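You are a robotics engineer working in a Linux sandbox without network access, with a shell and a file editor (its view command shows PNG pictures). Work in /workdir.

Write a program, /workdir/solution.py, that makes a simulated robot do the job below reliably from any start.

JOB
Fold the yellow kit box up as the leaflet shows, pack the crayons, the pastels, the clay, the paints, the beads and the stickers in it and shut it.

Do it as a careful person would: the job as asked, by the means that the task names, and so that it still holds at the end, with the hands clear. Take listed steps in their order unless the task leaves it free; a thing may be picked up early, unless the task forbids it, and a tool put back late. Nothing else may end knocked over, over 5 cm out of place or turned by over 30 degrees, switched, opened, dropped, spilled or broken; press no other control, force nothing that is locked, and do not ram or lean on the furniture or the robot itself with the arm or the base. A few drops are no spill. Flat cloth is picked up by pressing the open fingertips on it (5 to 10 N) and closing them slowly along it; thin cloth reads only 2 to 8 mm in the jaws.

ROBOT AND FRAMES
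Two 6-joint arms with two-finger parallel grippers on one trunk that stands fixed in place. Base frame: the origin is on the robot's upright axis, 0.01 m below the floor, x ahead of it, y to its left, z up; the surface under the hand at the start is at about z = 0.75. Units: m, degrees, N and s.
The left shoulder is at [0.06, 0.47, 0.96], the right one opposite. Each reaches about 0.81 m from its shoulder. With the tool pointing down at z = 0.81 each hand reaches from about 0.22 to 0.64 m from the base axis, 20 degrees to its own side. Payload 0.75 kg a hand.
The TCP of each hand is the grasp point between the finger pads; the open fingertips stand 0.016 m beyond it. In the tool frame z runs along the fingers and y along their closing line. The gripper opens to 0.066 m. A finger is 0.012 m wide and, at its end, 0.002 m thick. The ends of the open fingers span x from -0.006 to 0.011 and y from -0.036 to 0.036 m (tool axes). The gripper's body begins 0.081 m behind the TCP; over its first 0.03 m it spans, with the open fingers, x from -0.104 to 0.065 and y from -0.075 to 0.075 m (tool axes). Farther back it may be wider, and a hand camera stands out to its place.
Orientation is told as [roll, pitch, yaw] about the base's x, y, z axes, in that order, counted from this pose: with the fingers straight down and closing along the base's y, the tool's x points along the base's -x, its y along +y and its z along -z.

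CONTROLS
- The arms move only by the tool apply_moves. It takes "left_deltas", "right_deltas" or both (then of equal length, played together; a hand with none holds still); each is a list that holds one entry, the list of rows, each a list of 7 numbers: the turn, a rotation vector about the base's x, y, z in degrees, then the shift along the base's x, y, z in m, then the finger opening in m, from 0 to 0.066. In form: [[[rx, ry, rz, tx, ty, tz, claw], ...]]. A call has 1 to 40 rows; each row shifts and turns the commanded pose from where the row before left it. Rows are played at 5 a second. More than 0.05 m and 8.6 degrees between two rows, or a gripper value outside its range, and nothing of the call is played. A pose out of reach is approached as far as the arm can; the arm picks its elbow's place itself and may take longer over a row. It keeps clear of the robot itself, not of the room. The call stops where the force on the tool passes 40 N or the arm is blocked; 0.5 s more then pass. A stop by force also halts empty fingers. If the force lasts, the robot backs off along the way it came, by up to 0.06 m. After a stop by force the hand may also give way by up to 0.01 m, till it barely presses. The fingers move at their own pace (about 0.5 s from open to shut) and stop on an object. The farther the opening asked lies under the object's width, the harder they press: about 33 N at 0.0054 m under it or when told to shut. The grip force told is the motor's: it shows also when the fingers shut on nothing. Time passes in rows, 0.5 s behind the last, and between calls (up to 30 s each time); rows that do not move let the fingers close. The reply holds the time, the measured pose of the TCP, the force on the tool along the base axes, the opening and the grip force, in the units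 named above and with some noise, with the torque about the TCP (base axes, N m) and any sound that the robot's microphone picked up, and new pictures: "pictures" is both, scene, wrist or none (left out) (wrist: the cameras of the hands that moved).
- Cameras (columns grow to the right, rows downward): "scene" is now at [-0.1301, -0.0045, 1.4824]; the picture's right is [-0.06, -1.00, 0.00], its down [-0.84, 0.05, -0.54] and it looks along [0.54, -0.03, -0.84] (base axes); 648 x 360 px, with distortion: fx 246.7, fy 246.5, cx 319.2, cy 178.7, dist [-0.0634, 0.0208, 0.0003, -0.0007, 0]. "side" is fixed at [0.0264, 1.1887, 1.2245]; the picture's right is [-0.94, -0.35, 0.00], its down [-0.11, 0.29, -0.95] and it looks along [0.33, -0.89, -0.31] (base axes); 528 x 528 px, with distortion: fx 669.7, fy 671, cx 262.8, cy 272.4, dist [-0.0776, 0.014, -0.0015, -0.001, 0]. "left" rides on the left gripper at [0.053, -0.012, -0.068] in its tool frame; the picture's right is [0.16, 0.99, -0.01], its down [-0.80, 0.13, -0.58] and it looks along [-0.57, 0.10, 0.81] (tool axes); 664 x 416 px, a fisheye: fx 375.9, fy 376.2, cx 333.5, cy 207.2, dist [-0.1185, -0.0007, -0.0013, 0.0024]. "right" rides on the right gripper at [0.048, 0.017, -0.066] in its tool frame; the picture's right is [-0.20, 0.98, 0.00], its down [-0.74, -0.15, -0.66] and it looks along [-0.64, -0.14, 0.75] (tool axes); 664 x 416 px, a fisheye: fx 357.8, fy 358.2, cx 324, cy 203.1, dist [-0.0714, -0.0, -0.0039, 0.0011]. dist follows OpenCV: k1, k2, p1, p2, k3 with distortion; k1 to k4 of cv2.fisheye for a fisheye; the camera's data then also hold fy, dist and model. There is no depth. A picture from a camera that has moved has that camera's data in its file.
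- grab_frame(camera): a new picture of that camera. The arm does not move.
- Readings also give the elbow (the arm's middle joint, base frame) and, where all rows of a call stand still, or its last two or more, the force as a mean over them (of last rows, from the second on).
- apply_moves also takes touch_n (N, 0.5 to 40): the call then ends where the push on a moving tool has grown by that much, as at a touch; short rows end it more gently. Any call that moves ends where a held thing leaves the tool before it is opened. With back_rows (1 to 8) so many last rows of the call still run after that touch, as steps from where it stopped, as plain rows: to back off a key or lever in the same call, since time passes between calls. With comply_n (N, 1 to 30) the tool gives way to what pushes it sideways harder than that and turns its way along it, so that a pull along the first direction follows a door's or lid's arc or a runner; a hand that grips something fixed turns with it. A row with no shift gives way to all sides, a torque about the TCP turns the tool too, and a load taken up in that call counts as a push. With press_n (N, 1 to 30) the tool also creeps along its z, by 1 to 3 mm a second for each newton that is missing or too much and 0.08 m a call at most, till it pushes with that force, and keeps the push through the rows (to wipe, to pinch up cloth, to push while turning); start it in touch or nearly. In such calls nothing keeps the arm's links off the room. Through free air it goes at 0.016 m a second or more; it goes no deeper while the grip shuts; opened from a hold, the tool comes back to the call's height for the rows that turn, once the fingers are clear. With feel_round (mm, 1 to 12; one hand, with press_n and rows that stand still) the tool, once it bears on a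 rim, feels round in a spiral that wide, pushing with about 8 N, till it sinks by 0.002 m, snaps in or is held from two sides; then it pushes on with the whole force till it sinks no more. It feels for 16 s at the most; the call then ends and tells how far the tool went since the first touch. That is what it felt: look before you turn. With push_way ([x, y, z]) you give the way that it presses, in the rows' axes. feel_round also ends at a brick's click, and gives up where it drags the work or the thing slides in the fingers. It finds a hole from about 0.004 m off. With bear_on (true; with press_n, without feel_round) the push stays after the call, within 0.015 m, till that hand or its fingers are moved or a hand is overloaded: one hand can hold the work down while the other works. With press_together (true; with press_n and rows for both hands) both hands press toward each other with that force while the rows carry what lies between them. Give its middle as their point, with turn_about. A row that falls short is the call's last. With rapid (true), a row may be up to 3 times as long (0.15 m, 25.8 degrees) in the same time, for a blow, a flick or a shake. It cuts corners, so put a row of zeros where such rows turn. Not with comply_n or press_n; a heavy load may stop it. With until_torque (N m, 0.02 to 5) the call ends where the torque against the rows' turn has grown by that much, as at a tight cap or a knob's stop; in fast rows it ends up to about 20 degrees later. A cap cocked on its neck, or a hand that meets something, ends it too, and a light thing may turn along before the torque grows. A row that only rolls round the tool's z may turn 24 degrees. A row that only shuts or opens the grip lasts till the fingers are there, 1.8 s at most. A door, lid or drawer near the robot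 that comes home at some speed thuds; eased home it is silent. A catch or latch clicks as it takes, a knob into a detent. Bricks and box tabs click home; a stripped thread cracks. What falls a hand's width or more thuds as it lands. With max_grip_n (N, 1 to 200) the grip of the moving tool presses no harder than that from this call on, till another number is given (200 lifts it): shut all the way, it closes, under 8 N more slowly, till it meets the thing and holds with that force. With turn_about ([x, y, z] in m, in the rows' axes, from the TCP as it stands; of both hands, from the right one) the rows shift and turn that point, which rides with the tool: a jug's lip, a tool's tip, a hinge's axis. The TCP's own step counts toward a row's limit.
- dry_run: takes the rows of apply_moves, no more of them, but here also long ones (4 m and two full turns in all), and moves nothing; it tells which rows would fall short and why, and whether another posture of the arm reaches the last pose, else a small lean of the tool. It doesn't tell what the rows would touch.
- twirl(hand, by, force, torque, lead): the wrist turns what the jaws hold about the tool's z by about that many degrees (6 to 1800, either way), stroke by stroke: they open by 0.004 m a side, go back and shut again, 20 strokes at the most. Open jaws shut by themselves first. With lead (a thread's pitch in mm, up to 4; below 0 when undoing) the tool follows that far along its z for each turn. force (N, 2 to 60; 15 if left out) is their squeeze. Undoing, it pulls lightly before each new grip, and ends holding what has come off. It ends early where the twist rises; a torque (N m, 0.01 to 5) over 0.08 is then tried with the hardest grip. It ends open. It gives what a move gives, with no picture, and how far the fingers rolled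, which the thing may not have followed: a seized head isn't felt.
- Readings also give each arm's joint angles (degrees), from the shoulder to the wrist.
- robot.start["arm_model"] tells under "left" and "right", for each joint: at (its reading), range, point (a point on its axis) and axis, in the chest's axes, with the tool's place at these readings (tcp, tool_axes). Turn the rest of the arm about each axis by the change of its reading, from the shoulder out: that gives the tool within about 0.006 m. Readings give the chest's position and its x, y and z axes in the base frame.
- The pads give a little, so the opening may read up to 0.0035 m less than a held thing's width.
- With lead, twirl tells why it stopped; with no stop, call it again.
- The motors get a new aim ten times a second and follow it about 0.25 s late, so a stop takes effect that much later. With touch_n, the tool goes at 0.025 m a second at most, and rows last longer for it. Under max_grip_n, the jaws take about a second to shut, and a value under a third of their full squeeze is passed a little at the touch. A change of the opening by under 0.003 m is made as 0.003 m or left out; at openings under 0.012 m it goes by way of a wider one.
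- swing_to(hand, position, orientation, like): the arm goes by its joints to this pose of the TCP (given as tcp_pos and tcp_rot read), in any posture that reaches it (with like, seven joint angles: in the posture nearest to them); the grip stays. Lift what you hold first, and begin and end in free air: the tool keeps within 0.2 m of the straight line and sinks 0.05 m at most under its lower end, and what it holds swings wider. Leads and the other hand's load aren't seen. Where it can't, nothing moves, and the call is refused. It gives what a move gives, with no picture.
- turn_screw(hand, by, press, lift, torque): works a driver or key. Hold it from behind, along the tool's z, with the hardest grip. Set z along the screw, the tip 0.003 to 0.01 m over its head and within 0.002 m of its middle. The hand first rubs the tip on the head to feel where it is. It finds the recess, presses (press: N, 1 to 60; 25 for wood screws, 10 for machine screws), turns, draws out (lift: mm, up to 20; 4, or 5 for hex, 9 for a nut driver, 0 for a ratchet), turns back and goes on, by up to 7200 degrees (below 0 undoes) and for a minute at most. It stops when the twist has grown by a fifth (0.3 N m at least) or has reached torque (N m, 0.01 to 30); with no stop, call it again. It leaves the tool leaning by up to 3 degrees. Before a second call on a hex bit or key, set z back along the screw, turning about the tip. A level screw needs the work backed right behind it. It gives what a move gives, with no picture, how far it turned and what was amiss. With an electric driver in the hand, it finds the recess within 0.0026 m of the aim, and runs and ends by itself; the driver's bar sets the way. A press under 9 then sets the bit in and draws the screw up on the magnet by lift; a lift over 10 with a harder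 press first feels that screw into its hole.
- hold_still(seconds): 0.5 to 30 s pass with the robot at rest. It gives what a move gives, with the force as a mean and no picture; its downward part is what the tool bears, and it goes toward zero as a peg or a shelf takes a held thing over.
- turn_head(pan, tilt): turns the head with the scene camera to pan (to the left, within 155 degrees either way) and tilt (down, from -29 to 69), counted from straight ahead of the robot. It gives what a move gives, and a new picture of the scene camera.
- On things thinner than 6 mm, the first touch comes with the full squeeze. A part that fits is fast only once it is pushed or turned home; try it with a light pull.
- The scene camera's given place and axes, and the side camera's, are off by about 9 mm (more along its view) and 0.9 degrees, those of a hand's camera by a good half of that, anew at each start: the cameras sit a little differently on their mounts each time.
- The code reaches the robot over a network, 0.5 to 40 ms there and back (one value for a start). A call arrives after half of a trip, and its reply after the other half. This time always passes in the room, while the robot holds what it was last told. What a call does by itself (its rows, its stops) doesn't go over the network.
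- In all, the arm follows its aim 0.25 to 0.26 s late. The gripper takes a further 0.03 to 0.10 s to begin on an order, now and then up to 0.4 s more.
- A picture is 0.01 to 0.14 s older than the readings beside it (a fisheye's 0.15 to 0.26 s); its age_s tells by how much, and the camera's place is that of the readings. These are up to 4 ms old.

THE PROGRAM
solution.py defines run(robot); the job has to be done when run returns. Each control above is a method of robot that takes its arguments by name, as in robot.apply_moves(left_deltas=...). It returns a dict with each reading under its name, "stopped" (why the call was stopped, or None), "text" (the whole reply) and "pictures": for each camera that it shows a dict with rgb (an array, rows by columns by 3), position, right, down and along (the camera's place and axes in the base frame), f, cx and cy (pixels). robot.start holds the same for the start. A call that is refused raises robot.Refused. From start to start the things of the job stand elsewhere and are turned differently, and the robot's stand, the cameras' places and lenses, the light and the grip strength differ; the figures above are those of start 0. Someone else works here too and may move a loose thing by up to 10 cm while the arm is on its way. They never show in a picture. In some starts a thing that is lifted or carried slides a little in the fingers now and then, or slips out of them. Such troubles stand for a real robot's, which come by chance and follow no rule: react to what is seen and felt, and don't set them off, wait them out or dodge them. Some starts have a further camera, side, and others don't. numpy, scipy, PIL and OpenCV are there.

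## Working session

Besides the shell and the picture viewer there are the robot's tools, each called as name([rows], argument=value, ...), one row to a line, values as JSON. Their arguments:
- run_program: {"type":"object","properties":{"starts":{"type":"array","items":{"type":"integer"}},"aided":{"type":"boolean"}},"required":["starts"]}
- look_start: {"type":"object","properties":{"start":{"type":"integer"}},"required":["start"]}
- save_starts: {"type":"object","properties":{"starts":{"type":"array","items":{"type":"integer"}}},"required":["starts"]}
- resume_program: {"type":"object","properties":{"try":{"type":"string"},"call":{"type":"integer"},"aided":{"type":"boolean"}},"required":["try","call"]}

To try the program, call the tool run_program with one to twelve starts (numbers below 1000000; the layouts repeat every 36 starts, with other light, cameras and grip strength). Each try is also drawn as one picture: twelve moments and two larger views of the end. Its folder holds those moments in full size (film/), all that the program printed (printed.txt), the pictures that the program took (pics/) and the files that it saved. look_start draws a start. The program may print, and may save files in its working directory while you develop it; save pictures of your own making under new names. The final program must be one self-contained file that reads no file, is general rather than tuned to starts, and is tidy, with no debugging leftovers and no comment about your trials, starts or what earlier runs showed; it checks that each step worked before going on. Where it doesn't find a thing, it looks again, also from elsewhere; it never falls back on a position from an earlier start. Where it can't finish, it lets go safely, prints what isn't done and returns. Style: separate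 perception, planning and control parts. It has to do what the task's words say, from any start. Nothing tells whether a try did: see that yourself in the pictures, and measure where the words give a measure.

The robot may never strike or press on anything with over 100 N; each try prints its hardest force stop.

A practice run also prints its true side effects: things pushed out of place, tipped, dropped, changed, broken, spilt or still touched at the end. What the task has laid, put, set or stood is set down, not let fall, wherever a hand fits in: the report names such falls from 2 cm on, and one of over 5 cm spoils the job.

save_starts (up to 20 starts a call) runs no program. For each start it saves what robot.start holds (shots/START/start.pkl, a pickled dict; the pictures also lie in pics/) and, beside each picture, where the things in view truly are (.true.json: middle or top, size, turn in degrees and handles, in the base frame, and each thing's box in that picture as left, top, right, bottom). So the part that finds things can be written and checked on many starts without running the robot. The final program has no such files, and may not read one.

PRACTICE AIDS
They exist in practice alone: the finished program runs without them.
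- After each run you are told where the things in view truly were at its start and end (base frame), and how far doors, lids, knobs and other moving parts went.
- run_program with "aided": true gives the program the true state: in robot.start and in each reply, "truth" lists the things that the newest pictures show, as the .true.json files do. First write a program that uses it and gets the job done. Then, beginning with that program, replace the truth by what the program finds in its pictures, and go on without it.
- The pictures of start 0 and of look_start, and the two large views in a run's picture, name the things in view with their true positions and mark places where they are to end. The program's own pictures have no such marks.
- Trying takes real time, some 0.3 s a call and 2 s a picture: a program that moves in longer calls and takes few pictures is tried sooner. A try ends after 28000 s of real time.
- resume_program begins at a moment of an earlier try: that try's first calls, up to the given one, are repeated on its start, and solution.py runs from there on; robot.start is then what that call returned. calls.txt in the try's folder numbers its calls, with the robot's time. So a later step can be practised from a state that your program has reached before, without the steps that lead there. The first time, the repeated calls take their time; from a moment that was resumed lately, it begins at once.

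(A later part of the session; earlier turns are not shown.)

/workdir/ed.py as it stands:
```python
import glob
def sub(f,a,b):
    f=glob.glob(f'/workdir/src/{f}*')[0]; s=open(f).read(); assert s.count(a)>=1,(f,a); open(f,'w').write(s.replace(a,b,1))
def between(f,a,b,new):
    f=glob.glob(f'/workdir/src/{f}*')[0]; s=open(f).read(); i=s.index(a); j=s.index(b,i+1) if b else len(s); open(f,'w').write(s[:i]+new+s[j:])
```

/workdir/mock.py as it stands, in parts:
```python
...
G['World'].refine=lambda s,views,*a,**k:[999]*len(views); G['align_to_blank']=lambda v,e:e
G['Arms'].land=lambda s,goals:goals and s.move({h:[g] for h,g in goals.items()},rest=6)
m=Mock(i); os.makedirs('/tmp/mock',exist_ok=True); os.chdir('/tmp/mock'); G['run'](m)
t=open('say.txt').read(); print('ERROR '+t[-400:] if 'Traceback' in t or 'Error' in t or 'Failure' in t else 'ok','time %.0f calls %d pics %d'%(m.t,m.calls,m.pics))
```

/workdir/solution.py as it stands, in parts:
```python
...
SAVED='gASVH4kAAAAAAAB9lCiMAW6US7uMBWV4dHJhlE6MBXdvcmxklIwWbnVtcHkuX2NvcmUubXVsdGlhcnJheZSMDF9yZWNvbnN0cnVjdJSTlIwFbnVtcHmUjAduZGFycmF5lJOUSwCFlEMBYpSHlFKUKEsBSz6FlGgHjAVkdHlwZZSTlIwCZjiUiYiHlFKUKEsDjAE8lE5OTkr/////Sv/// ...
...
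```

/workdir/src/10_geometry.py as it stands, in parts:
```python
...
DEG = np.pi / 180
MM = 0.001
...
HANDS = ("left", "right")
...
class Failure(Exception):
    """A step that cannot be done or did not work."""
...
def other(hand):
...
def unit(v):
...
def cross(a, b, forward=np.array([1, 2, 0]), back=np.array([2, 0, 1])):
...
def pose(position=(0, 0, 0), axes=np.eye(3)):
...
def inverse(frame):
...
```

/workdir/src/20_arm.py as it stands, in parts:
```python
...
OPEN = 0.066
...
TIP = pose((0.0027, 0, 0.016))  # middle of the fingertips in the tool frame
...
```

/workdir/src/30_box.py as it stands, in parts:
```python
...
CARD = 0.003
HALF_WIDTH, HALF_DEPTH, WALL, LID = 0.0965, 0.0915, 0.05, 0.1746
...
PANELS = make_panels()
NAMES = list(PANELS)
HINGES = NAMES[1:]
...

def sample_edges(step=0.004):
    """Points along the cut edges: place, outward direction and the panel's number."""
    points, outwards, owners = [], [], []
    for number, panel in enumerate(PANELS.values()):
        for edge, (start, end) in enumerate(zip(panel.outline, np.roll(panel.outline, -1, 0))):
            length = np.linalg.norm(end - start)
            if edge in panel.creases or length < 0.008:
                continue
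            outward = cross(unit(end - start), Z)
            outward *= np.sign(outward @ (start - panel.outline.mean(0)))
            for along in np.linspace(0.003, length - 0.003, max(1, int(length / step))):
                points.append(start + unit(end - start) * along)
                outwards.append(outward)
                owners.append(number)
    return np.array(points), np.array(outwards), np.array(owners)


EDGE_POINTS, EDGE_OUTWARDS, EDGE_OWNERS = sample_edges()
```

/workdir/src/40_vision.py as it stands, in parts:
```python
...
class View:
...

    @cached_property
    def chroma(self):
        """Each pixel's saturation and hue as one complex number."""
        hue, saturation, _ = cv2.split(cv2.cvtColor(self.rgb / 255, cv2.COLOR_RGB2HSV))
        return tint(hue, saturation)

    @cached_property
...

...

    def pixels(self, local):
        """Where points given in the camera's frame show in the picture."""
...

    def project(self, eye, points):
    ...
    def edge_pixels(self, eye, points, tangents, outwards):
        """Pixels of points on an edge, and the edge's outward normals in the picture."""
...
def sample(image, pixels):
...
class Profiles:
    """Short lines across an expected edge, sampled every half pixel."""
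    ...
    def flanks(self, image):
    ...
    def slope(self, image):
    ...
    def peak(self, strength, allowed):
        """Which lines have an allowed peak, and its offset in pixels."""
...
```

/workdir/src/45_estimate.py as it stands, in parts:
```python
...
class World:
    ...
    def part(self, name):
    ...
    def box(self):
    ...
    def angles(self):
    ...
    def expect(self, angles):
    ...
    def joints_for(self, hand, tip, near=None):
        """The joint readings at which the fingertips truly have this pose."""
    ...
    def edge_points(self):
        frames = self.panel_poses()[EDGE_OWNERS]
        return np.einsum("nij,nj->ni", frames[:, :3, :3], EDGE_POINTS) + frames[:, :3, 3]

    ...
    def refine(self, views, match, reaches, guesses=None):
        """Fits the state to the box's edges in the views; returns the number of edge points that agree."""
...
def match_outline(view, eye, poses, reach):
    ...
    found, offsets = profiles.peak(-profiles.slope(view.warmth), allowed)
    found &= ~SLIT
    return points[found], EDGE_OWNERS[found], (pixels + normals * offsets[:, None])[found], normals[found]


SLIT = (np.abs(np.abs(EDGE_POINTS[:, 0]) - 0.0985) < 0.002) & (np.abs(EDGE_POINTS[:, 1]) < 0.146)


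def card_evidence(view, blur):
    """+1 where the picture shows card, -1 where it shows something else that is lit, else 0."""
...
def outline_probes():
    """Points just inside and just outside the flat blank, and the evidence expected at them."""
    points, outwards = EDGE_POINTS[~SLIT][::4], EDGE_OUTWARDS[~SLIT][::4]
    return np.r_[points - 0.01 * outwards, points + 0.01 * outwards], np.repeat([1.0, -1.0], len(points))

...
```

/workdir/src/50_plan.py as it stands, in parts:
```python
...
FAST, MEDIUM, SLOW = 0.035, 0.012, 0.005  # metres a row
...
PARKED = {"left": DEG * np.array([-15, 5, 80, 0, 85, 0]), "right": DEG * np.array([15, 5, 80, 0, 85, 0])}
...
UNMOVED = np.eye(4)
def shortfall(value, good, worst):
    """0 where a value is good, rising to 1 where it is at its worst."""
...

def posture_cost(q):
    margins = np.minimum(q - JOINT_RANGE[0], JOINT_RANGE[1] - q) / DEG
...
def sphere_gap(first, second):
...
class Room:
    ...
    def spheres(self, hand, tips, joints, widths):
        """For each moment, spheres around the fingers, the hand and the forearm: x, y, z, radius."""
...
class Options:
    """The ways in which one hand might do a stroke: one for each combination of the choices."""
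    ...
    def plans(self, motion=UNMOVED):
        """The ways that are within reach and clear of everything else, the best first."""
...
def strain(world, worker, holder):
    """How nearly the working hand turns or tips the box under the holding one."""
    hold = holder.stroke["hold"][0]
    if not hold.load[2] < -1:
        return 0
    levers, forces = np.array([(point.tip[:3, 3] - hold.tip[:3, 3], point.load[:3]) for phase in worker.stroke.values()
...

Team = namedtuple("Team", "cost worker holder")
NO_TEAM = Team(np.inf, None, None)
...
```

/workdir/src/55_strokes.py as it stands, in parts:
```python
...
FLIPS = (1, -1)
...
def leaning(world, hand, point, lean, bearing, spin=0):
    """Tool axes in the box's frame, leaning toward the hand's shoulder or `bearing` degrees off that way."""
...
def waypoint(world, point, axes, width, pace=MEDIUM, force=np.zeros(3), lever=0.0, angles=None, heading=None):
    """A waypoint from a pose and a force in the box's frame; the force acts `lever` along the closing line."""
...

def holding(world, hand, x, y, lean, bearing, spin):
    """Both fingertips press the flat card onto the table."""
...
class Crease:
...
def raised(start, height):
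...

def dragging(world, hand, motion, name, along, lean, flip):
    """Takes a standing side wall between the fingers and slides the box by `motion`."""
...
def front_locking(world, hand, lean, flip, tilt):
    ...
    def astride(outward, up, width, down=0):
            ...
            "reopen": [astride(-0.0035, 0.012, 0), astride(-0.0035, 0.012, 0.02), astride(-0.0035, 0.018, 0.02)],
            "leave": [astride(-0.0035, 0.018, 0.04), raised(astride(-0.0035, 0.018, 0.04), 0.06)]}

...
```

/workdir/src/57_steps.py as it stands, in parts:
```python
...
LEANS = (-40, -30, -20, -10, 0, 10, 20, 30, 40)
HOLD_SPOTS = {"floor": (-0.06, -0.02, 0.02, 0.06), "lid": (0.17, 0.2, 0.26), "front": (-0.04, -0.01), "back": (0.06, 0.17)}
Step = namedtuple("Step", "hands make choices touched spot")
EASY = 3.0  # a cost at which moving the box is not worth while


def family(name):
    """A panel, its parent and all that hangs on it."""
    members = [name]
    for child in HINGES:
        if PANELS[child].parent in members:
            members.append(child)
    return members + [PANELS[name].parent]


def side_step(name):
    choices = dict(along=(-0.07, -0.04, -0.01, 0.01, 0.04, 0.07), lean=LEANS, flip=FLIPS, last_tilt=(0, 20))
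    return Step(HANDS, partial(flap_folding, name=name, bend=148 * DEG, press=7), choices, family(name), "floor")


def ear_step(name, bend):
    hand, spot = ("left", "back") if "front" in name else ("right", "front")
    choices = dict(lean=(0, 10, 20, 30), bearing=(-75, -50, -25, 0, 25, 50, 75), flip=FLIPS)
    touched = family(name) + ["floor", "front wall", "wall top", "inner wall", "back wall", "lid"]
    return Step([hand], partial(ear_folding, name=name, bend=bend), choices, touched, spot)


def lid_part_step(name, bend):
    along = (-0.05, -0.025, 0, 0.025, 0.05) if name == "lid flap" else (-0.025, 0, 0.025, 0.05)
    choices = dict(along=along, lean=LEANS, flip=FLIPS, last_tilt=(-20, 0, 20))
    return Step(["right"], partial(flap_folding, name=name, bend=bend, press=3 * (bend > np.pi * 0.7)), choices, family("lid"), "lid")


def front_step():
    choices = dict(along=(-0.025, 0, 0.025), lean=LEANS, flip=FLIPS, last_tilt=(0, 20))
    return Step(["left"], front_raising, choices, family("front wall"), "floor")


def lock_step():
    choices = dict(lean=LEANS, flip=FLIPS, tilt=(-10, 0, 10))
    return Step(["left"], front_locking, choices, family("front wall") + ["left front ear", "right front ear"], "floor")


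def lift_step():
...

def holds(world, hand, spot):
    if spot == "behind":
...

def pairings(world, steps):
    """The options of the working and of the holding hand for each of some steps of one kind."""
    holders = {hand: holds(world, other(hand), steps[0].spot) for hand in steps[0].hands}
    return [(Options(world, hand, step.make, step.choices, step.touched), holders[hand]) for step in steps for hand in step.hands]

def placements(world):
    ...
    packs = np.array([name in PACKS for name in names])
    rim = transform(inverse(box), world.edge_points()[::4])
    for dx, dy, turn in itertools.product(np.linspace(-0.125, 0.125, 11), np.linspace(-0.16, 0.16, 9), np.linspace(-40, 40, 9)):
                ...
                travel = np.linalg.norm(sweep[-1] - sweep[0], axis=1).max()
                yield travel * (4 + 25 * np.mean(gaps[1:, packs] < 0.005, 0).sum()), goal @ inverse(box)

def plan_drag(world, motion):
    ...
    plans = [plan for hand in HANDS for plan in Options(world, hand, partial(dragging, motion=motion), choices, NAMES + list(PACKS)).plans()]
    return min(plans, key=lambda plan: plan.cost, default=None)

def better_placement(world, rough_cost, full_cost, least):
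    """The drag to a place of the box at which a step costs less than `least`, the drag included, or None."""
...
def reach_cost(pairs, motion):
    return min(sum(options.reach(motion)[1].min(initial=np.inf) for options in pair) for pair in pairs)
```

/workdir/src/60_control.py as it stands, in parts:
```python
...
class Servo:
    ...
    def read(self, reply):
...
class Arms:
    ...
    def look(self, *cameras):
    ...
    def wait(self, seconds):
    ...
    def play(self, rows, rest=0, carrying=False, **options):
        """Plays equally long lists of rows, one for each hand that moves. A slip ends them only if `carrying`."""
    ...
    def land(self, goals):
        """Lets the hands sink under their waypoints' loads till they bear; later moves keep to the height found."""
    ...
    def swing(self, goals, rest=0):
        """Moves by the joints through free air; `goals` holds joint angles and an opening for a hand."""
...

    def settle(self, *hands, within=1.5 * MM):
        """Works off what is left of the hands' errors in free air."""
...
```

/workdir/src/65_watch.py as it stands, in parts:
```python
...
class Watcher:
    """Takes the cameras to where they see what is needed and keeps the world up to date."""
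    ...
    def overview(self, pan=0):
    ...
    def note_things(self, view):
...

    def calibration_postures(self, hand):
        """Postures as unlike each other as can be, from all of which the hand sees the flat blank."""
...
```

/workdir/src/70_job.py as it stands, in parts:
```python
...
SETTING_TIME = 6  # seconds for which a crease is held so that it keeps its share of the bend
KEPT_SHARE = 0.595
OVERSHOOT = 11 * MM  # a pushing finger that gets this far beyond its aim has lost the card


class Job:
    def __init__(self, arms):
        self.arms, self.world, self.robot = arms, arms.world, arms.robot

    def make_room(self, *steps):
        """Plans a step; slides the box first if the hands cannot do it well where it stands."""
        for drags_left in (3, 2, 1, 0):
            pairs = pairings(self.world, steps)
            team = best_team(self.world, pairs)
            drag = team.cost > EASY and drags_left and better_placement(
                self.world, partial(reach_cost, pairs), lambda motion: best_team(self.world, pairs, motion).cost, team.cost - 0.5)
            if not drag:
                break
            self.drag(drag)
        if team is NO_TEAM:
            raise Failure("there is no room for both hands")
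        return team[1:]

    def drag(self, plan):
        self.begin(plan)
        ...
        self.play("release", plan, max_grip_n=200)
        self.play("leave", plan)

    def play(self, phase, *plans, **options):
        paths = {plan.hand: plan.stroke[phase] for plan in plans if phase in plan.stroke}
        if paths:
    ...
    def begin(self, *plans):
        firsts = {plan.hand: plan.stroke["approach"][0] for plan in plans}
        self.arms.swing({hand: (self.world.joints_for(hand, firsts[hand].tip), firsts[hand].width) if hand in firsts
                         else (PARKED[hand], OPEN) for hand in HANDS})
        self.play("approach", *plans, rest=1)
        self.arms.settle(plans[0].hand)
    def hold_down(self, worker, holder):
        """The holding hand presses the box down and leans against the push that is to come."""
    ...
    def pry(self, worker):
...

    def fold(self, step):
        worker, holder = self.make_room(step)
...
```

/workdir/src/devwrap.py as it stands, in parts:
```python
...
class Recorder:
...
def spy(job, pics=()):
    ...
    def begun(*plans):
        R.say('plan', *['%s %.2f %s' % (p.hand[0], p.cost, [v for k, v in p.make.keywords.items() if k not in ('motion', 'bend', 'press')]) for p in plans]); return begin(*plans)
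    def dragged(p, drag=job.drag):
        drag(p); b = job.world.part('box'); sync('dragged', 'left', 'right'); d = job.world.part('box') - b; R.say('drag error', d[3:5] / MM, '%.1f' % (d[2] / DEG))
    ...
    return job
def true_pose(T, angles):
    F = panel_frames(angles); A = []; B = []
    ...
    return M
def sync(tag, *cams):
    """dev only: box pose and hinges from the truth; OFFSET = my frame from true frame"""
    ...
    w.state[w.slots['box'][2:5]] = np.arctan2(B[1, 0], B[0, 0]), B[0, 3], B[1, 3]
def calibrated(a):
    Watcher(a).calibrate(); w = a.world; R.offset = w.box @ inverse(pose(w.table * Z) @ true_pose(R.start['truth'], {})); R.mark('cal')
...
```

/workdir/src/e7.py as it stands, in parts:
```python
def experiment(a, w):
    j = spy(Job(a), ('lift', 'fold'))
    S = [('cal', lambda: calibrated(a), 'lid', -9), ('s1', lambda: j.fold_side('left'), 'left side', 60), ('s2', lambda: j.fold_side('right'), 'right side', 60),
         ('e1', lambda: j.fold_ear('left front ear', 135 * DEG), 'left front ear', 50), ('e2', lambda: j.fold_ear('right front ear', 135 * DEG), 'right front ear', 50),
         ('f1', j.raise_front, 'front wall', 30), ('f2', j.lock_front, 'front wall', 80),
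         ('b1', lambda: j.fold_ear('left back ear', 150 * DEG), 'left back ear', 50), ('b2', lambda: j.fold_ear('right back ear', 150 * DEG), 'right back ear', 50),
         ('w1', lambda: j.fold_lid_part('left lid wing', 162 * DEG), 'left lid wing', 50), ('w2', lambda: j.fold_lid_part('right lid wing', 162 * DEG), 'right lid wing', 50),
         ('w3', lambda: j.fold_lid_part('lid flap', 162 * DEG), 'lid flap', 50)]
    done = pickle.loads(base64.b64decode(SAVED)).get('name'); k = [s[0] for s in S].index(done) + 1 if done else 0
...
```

View /workdir/v/m.png

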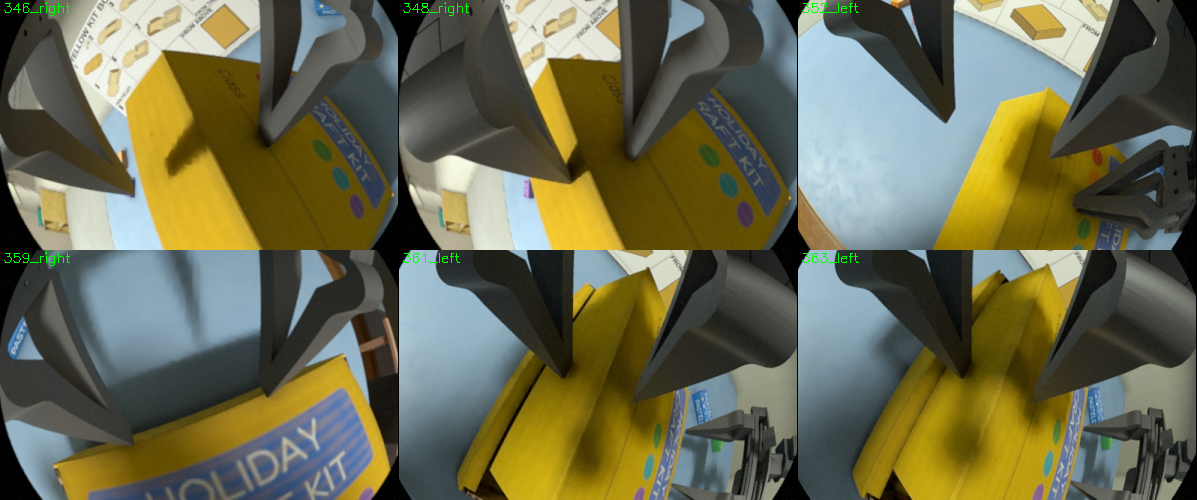

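```bash
cd /workdir && python3 - <<'E'
from ed import *
# ---- box model: all edges
between('30', 'def sample_edges', None, '''def sample_edges(step=0.004):
    """Points along the panels' edges: place, outward direction, the panel's number and whether the edge is cut."""
    samples = []
    for number, panel in enumerate(PANELS.values()):
        for edge, (start, end) in enumerate(zip(panel.outline, np.roll(panel.outline, -1, 0))):
            length = np.linalg.norm(end - start)
            outward = cross(unit(end - start), Z)
            outward *= np.sign(outward @ (start - panel.outline.mean(0)))
            if length >= 0.008:
                samples += [(start + unit(end - start) * along, outward, number, edge not in panel.creases)
                            for along in np.linspace(0.003, length - 0.003, max(1, int(length / step)))]
    return [np.array(column) for column in zip(*samples)]


EDGE_POINTS, EDGE_OUTWARDS, EDGE_OWNERS, EDGE_CUT = sample_edges()
SLIT = (np.abs(np.abs(EDGE_POINTS[:, 0]) - 0.0985) < 0.002) & (np.abs(EDGE_POINTS[:, 1]) < 0.146)
BLANK_RIM = EDGE_CUT & ~SLIT


''')
sub('45', '''SLIT = (np.abs(np.abs(EDGE_POINTS[:, 0]) - 0.0985) < 0.002) & (np.abs(EDGE_POINTS[:, 1]) < 0.146)


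''', '')
sub('45', 'found &= ~SLIT', 'found &= BLANK_RIM')
sub('45', 'EDGE_POINTS[~SLIT][::4], EDGE_OUTWARDS[~SLIT][::4]', 'EDGE_POINTS[BLANK_RIM][::4], EDGE_OUTWARDS[BLANK_RIM][::4]')
sub('57', 'world.edge_points()[::4]', 'world.edge_points()[::6]')
# ---- planning
sub('50', '''    hold = holder.stroke["hold"][0]
    if not hold.load[2] < -1:
''', '''    hold = holder.stroke.get("hold", holder.stroke["approach"])[0]
    if not hold.load[2] < -1:
''')
between('50', 'Team = namedtuple', None, '''Team = namedtuple("Team", "cost step worker holder")
NO_TEAM = Team(np.inf, None, None, None)


def best_team(world, pairings, motion=UNMOVED):
    """The best plans for a working and a holding hand that keep clear of each other.

    Each pairing is a step with the Options of both hands.
    """
    best = NO_TEAM
    for step, working, holding in pairings:
        workers = working.plans(motion)
        holders = holding.plans(motion) if workers else []
        for worker in workers:
            for holder in holders:
                if worker.cost + holder.cost >= best.cost - 0.3:
                    break
                if sphere_gap(worker.spheres[::7], holder.spheres) > 8 * MM:
                    gap = sphere_gap(worker.spheres, holder.spheres)
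                    cost = worker.cost + holder.cost + 3 * shortfall(gap, 35 * MM, 8 * MM)
                    if gap > 8 * MM and cost < best.cost:
                        best = cheapest([best, Team(cost + strain(world, worker, holder), step, worker, holder)])
    return best


''')
sub('50', 'def posture_cost', '''def cheapest(plans):
    return min(plans, key=lambda plan: plan.cost, default=None)


def posture_cost''')
sub('55', 'def holding(', '''def surveying(world, hand, y, height, lean, bearing, spin):
    """The hand's camera looks down from over the box's middle line, whence all walls show against the table."""
    axes = leaning(world, hand, y * Y, lean, bearing, spin)
    eye = pose(axes=axes) @ inverse(TIP) @ world.mounts[hand]
    return eye[2, 2] < -0.95 and {"approach": [waypoint(world, (0, y, height) - eye[:3, 3], axes, OPEN, FAST)]}


def holding(''')
between('57', 'Step = namedtuple', 'def holds', '''EASY = 3.0  # a cost at which moving the box is not worth while
# `outcome` holds the angles that a step leaves behind; it has worked if the first of them is `least` or more.
Step = namedtuple("Step", "hands make choices touched spot outcome least")


def family(name):
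    """A panel, its parent and all that hangs on it."""
    members = [name]
    for child in HINGES:
        if PANELS[child].parent in members:
            members.append(child)
    return members + [PANELS[name].parent]


def side_step(side):
    name = side + " side"
    choices = dict(along=(-0.07, -0.04, -0.01, 0.01, 0.04, 0.07), lean=LEANS, flip=FLIPS, last_tilt=(0, 20))
    return Step(HANDS, partial(flap_folding, name=name, bend=148 * DEG, press=7), choices, family(name), "floor",
                {name: 86, side + " front ear": -10, side + " back ear": -12}, 74)


def ear_step(name, bend):
    hand, spot = ("left", "back") if "front" in name else ("right", "front")
    choices = dict(lean=(0, 10, 20, 30), bearing=(-75, -50, -25, 0, 25, 50, 75), flip=FLIPS)
    touched = family(name) + ["floor", "front wall", "wall top", "inner wall", "back wall", "lid"]
    return Step([hand], partial(ear_folding, name=name, bend=bend * DEG), choices, touched, spot, {name: 0.58 * bend}, 55)


def lid_part_step(name, bend, press, least):
    along = (-0.05, -0.025, 0, 0.025, 0.05) if name == "lid flap" else (-0.025, 0, 0.025, 0.05)
    choices = dict(along=along, lean=LEANS, flip=FLIPS, last_tilt=(-20, 0, 20))
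    return Step(["right"], partial(flap_folding, name=name, bend=bend * DEG, press=press), choices, family("lid"), "lid",
                {name: 0.6 * bend}, least)


RAISE_FRONT = Step(["left"], front_raising, dict(along=(-0.025, 0, 0.025), lean=LEANS, flip=FLIPS, last_tilt=(0, 20)),
                   family("front wall"), "floor", {"front wall": 52, "wall top": 41, "inner wall": 41}, 38)
LOCK_FRONT = Step(["left"], front_locking, dict(lean=LEANS, flip=FLIPS, tilt=(-10, 0, 10)),
                  family("front wall") + ["left front ear", "right front ear"], "floor",
                  dict.fromkeys(["front wall", "wall top", "inner wall", "left side", "right side",
                                 "left front ear", "right front ear"], 90), 80)
LIFT_LID = Step(["right"], lid_lifting,
                dict(name=("left lid wing", "right lid wing"), along=(0, 0.025), pitch=(5, 15, 25, 35), flip=FLIPS),
                ["lid", "left lid wing", "right lid wing"], "wall", {"back wall": 16}, 10)
SWING_LID = Step(["right"], lid_swinging, dict(along=(-0.02, 0, 0.02), lean=LEANS, flip=FLIPS, tilt=(38, 45)),
                 NAMES, "wall", {"lid": 70, "back wall": 86}, 55)
TUCK_FLAP = Step(["left"], flap_tucking, dict(lean=LEANS, flip=FLIPS), NAMES, "behind",
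                 {"lid": 93, "back wall": 88, "lid flap": 86}, 84)
FOLDING = [[side_step(side) for side in HANDS],
           [ear_step(side + " front ear", 135) for side in HANDS],
           [RAISE_FRONT],
           [LOCK_FRONT],
           [ear_step(side + " back ear", 145) for side in HANDS],
           [lid_part_step(side + " lid wing", 162, 3, 89) for side in HANDS] + [lid_part_step("lid flap", 88, 0, 40)]]


''')
sub('57', '''    return [(Options(world, hand, step.make, step.choices, step.touched), holders[hand]) for step in steps for hand in step.hands]''',
 '''    return [(step, Options(world, hand, step.make, step.choices, step.touched), holders[hand])
            for step in steps for hand in step.hands]''')
sub('57', "    return min(plans, key=lambda plan: plan.cost, default=None)", "    return cheapest(plans)")
sub('57', "for options in pair) for pair in pairs)", "for options in pair) for _, *pair in pairs)")
sub('57', "yield travel * (4 + 25 * np.mean(gaps[1:, packs] < 0.005, 0).sum()), goal @ inverse(box)",
 """straying = np.diff(np.linalg.norm([box[:2, 3] - MIDDLE, goal[:2, 3] - MIDDLE], axis=1))[0]
                yield travel * (4 + 25 * np.mean(gaps[1:, packs] < 0.005, 0).sum()) + 3 * straying, goal @ inverse(box)""")
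sub('57', "EASY = 3.0", "MIDDLE = np.array([0.38, 0.03])  # where both hands reach the box well\nEASY = 3.0")
# wall-top press
sub('55', '''            "leave": [astride(-0.0035, 0.018, 0.04), raised(astride(-0.0035, 0.018, 0.04), 0.06)]}''',
'''            "leave": [astride(-0.0035, 0.018, 0.04), raised(astride(-0.0035, 0.018, 0.04), 0.05)],
            "poise": [astride(-0.005, 0.066, 0.04), astride(-0.005, 0.06, 0)],
            "press": [astride(-0.005, WALL + 0.003, 0)._replace(pace=SLOW), astride(-0.005, WALL + 0.002, 0, 14)],
            "rise": [astride(-0.005, WALL + 0.003, 0), raised(astride(-0.005, WALL, 0), 0.04)]}''')
E
cat > src/46_locate.py <<'E'
# ======================================================================================
# Perception: the box while it is being folded
# ======================================================================================
SHRINK = 2


def box_mask(view, eye, points, shrink=1):
    """What the panels, given by their edge points, cover in a picture."""
    mask = np.zeros(view.brightness[::shrink, ::shrink].shape, np.uint8)
    pixels = np.round(16 / shrink * view.project(eye, points)).astype(np.int32)
    for outline in np.split(pixels, np.flatnonzero(np.diff(EDGE_OWNERS)) + 1):
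        cv2.fillPoly(mask, [outline], 1, shift=4)
    return mask


def match_silhouette(view, eye, poses, reach):
    """Finds the edges and creases at which the folded box shows against the table."""
    frames = poses[EDGE_OWNERS]
    points = np.einsum("nij,nj->ni", frames[:, :3, :3], EDGE_POINTS) + frames[:, :3, 3]
    outwards, faces = np.einsum("nij,nj->ni", frames[:, :3, :3], EDGE_OUTWARDS), frames[:, :3, 2]
    covered = box_mask(view, eye, points)
    pixels, normals = view.edge_pixels(eye, points, cross(faces, outwards), outwards)
    facing = np.sign(np.sum((view.project(eye, points + MM * faces) - pixels) * normals, 1))
    points = points + CARD / 2 * facing[:, None] * faces
    pixels = view.project(eye, points)
    profiles = Profiles(pixels, normals, reach)
    card, table = profiles.flanks(view.backdrop)
    found, offsets = profiles.peak(-profiles.slope(view.rgb[..., 2]), (card > 0.5) & (table < -0.5))
    found &= sample(covered, pixels[:, None] + normals[:, None] * [[2], [4], [reach + 3]]).max(1) == 0
    return points[found], EDGE_OWNERS[found], (pixels + normals * offsets[:, None])[found], normals[found]


def locate_box(world, views, changes, far=False):
    """Updates the box's place and its creases. They may have gone any part of the way that `changes` tells."""
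    eyes = [world.eye(view) for view in views]
    backdrops = [np.ascontiguousarray(view.backdrop[::SHRINK, ::SHRINK]) for view in views]
    change = np.zeros(len(world.state))
    change[world.slots["hinges"]] = [changes.get(name, 0) for name in HINGES]

    def overlap(state):
        world.state = state
        points = world.edge_points()
        return sum(np.vdot(backdrop, box_mask(view, eye, points, SHRINK)) for view, eye, backdrop in zip(views, eyes, backdrops))

    place = world.slots["box"][2:5]
    best = max((world.state + share * change for share in np.arange(-1, 0.25, 0.1)), key=overlap)
    strides = np.r_[np.eye(len(best))[place] * [[5], [1], [1]], [8 * change]]
    for size in MM * np.array([32, 16, 8, 4, 2][0 if far else 3:]):
        for _ in range(12):
            start, best = best, max([best, *(best + size * strides), *(best - size * strides)], key=overlap)
            if best is start:
                break
    world.state = best
    spreads = np.full(len(best), 1e-6)
    spreads[place] = 3 * DEG, 10 * MM, 10 * MM
    spreads[world.slots["hinges"]] += 2 * DEG * (np.abs(world.part("hinges")) > 3 * DEG)
    world.covariance = np.diag((spreads + 0.1 * np.abs(change)) ** 2)
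    return world.refine(views, match_silhouette, (8, 6, 4, 3, 3))


E
grep -n "backdrop" src/40_vision.py
```

```text
(no output)
```

```bash
cd /workdir && python3 - <<'E'
from ed import *
sub('40', '    def pixels(self, local):', '''    @cached_property
    def backdrop(self):
        """+1 where the picture shows card, -1 where it shows the table."""
        return self.mask("card") - self.mask("table")

    def pixels(self, local):''')
sub('65', '    def calibration_postures', '''    def survey(self, expected=None):
        """Finds the box anew, first from the head and then with both hands; `expected` are angles in degrees."""
        world, expected = self.world, {name: angle * DEG for name, angle in (expected or {}).items()}
        changes = {name: angle - world.angles[name] for name, angle in expected.items()}
        world.expect(expected)
        scene = self.overview()
        locate_box(world, [scene], changes, far=True)
        self.note_things(scene)
        team = best_team(world, [(None, *(lookouts(world, hand) for hand in HANDS))])
        plans = (team.worker, team.holder) if team is not NO_TEAM else ()
        self.arms.swing({plan.hand: self.arms.first_station(plan) for plan in plans}, rest=3)
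        world.expect(expected)
        R.say('agreeing', locate_box(world, [scene, *self.arms.look(*(plan.hand for plan in plans))], changes))

    def calibration_postures''')
sub('57', 'def pairings', '''def lookouts(world, hand):
    places = {"left": (-0.06, -0.02), "right": (0.17, 0.23)}[hand]
    return Options(world, hand, surveying, dict(y=places, height=(0.26, 0.36), lean=(24, 36), bearing=range(-100, 101, 25),
                                                spin=(0, 180)), margin=0.02)


def pairings''')
sub('60', '    def settle(', '''    def first_station(self, plan):
        first = plan.stroke["approach"][0]
        return self.world.joints_for(plan.hand, first.tip), first.width

    def settle(''')
between('70', 'class Job', '    def drag', '''class Job:
    def __init__(self, arms):
        self.arms, self.world, self.watcher = arms, arms.world, Watcher(arms)

    def make_room(self, *steps):
        """Plans the easiest of some steps; slides the box first if the hands cannot do it well where it stands."""
        for drags_left in (3, 2, 1, 0):
            pairs = pairings(self.world, steps)
            team = best_team(self.world, pairs)
            drag = team.cost > EASY and drags_left and better_placement(
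                self.world, partial(reach_cost, pairs), lambda motion: best_team(self.world, pairs, motion).cost, team.cost - 0.5)
            if not drag:
                break
            self.drag(drag)
        if team is NO_TEAM:
            raise Failure("there is no room for both hands")
        return team[1:]

''')
sub('70', '''        self.play("leave", plan)

''', '''        self.play("leave", plan)
        self.watcher.survey()

''')
between('70', '        firsts = {plan.hand', '        self.play("approach", *plans', '''        self.arms.swing({**{hand: (PARKED[hand], OPEN) for hand in HANDS},
                         **{plan.hand: self.arms.first_station(plan) for plan in plans}})
''')
between('70', '    def fold(self, step)', None, '''    def fold(self, worker, holder):
        self.begin(worker, holder)
        self.hold_down(worker, holder)
        if "wedge" in worker.stroke:
            for _ in range(4):
                if self.pry(worker):
                    break
                self.play("retreat", worker)
                self.arms.land({worker.hand: worker.stroke["land"][0]})
        else:
            self.play("grip", worker, rest=3)
            self.play("lift", worker)
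        self.play("fold", worker)
        self.arms.wait(SETTING_TIME)
        self.play("unload", worker)
        self.play("leave", worker)
        self.play("leave", holder)

    def lock_front(self, worker, holder):
        self.begin(worker, holder)
        self.hold_down(worker, holder)
        self.play("fold", worker)
        clicks = self.arms.clicks
        for _ in range(4):
            for phase, grip in (("close", 30), ("squeeze", 30), ("squeeze", 10), ("drag", 10), ("home", 20), ("reopen", 20)):
                self.play(phase, worker, max_grip_n=grip, rest=7)
            if self.arms.clicks > clicks:
                break
        self.play("leave", worker, max_grip_n=200)
        if self.arms.clicks > clicks:
            for phase in ("poise", "press", "rise"):
                self.play(phase, worker, rest=3)
        self.play("leave", holder)

    def work_off(self, steps):
        """Does steps, the easiest first, till the pictures show that each has worked."""
        for _ in range(len(steps) + 2):
            step, worker, holder = self.make_room(*steps)
            (self.lock_front if step is LOCK_FRONT else self.fold)(worker, holder)
            self.watcher.survey(step.outcome)
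            steps = [each for each in steps if each is not step or not self.has_worked(step)]
            if not steps:
                return
        raise Failure(f"the {next(iter(steps[0].outcome))} does not stay folded")

    def has_worked(self, step):
        return self.world.angles[next(iter(step.outcome))] >= step.least * DEG


''')
sub('70', 'KEPT_SHARE = 0.595\n', '')
between('devwrap', '    def dragged', 'def true_pose', '''    def surveyed(expected=None, survey=job.watcher.survey):
        n = len(R.log); survey(expected); check(n, expected)
    job.play, job.begin, job.watcher.survey = wrapped, begun, surveyed
    return job
SYNC = True
def check(n, expected):
    w = R.ctx.world; T = list({t['name']: t for e in R.log[n:] if e['pictures'] for t in e.get('truth', ())}.values())
    if 'MOCK' in globals() or not T: return R.say('seen', *['%s=%.0f' % (short(k), w.angles[k] / DEG) for k in expected or ()])
    A = {t['name'][15:]: t['now'] * DEG for t in T if 'now' in t}
    B = R.offset @ true_pose(T, {**w.angles, **A}); D = inverse(B) @ w.box
    R.say('seen err %.1f %.1f %.1f' % (D[0, 3] / MM, D[1, 3] / MM, D[1, 0] / DEG), *['%s=%.0f/%.0f' % (short(k), w.angles[k] / DEG, A.get(k, np.nan) / DEG) for k in HINGES if k in (expected or ()) or abs(A.get(k, w.angles[k]) - w.angles[k]) > 6 * DEG])
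    R.log[-1]['true'] = (B, A, expected)
    if SYNC: w.expect(A); w.state[w.slots['box'][2:5]] = np.arctan2(B[1, 0], B[0, 0]), B[0, 3], B[1, 3]
''')
between('devwrap', 'def sync(tag', 'def calibrated', '')
sub('devwrap', "R.say('plan', *[", "R.say('plan', plans[0].make.func.__name__[:9], *[")
open('src/e7.py','w').write('''def experiment(a, w):
    j = spy(Job(a))
    tags = ['cal', 's', 'e', 'f1', 'f2', 'b', 'w']
    done = pickle.loads(base64.b64decode(SAVED)).get('name'); k = tags.index(done) + 1 if done else 0
    for tag, group in list(zip(tags, [None] + FOLDING))[k:]:
        if group: j.work_off(group); R.mark(tag)
        else: calibrated(a)
''')
s=open('mock.py').read().replace("G['Arms'].land=","G['locate_box']=lambda *a,**k:[999]\nG['Arms'].land="); open('mock.py','w').write(s)
E
python3 build.py e7.py && for i in 1 3 4 11; do python3 mock.py $i | tail -3; done; grep -v 'rise\|wedge\|agree' /tmp/mock/say.txt | cut -c1-150
```

```text
ok time 749 calls 326 pics 42
ok time 746 calls 326 pics 42
ok time 717 calls 313 pics 40
ok time 756 calls 327 pics 42
[30] == mark cal t 62.1
[30] table 0.7450 True [ 4.8 -3.1] [-8.   2.7] [ 6.2 -2.3] [ 1.9 -4. ] [-5.1  1.9] [-4.3  1.2]
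[30] plan flap_fold l 0.07 ['right side', 0.01, 0, 1, 20] r 0.47 [-0.04, 0.06, 28, 25, 180]
[60] seen rs=86 rfe=-10 rbe=-12
[60] plan flap_fold r 0.39 ['left side', 0.07, 30, -1, 20] l 0.16 [0.0, -0.02, 15, -25, 180]
[90] seen ls=86 lfe=-10 lbe=-12
[90] == mark s t 190.5000000000001
[90] plan ear_foldi l 0.05 ['right front ear', 0, -75, 1] r 0.11 [-0.04, 0.17, 15, 0, 0]
[108] seen rfe=78
[108] plan dragging l 0.06 ['right side', -0.05, 0, 1]
[123] seen
[123] plan ear_foldi l 0.15 ['left front ear', 10, -50, 1] r 0.13 [-0.04, 0.17, 15, 0, 0]
[141] seen lfe=78
[141] == mark e t 279.10000000000014
[141] plan front_rai l 0.03 [0, 0, 1, 20] r 0.36 [0.0, 0.06, 28, 25, 180]
[172] seen fw=52 wt=41 iw=41
[172] == mark f1 t 353.0
[172] plan front_loc l 0.03 [0, 1, 0] r 0.17 [0.0, 0.06, 15, -25, 180]
[212] seen fw=90 wt=90 iw=90 ls=90 rs=90 lfe=90 rfe=90
[212] == mark f2 t 440.9000000000002
[212] plan ear_foldi r 0.70 ['left back ear', 30, 75, -1] l 0.16 [0.0, -0.01, 15, -50, 180]
[230] seen lbe=84
[230] plan dragging l 0.06 ['right side', 0, 0, -1]
[245] seen
[245] plan ear_foldi r 0.75 ['right back ear', 30, -25, 1] l 0.35 [-0.04, -0.01, 15, 50, 0]
[263] seen rbe=84
[263] == mark b t 534.8999999999997
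[263] plan flap_fold r 0.09 ['lid flap', -0.05, -10, -1, 20] l 0.46 [0.0, 0.17, 28, 0, 0]
[293] seen lf=53
[293] plan flap_fold r 0.08 ['left lid wing', 0.025, 10, -1, 20] l 0.48 [0.04, 0.2, 28, 25, 180]
[324] seen llw=97
[324] plan dragging l 0.05 ['right side', 0.05, 0, -1]
[339] seen
[339] plan flap_fold r 0.54 ['right lid wing', 0.025, 20, -1, 20] l 0.33 [0.0, 0.17, 15, -25, 180]
[369] seen rlw=97
[369] == mark w t 756.3999999999994
```

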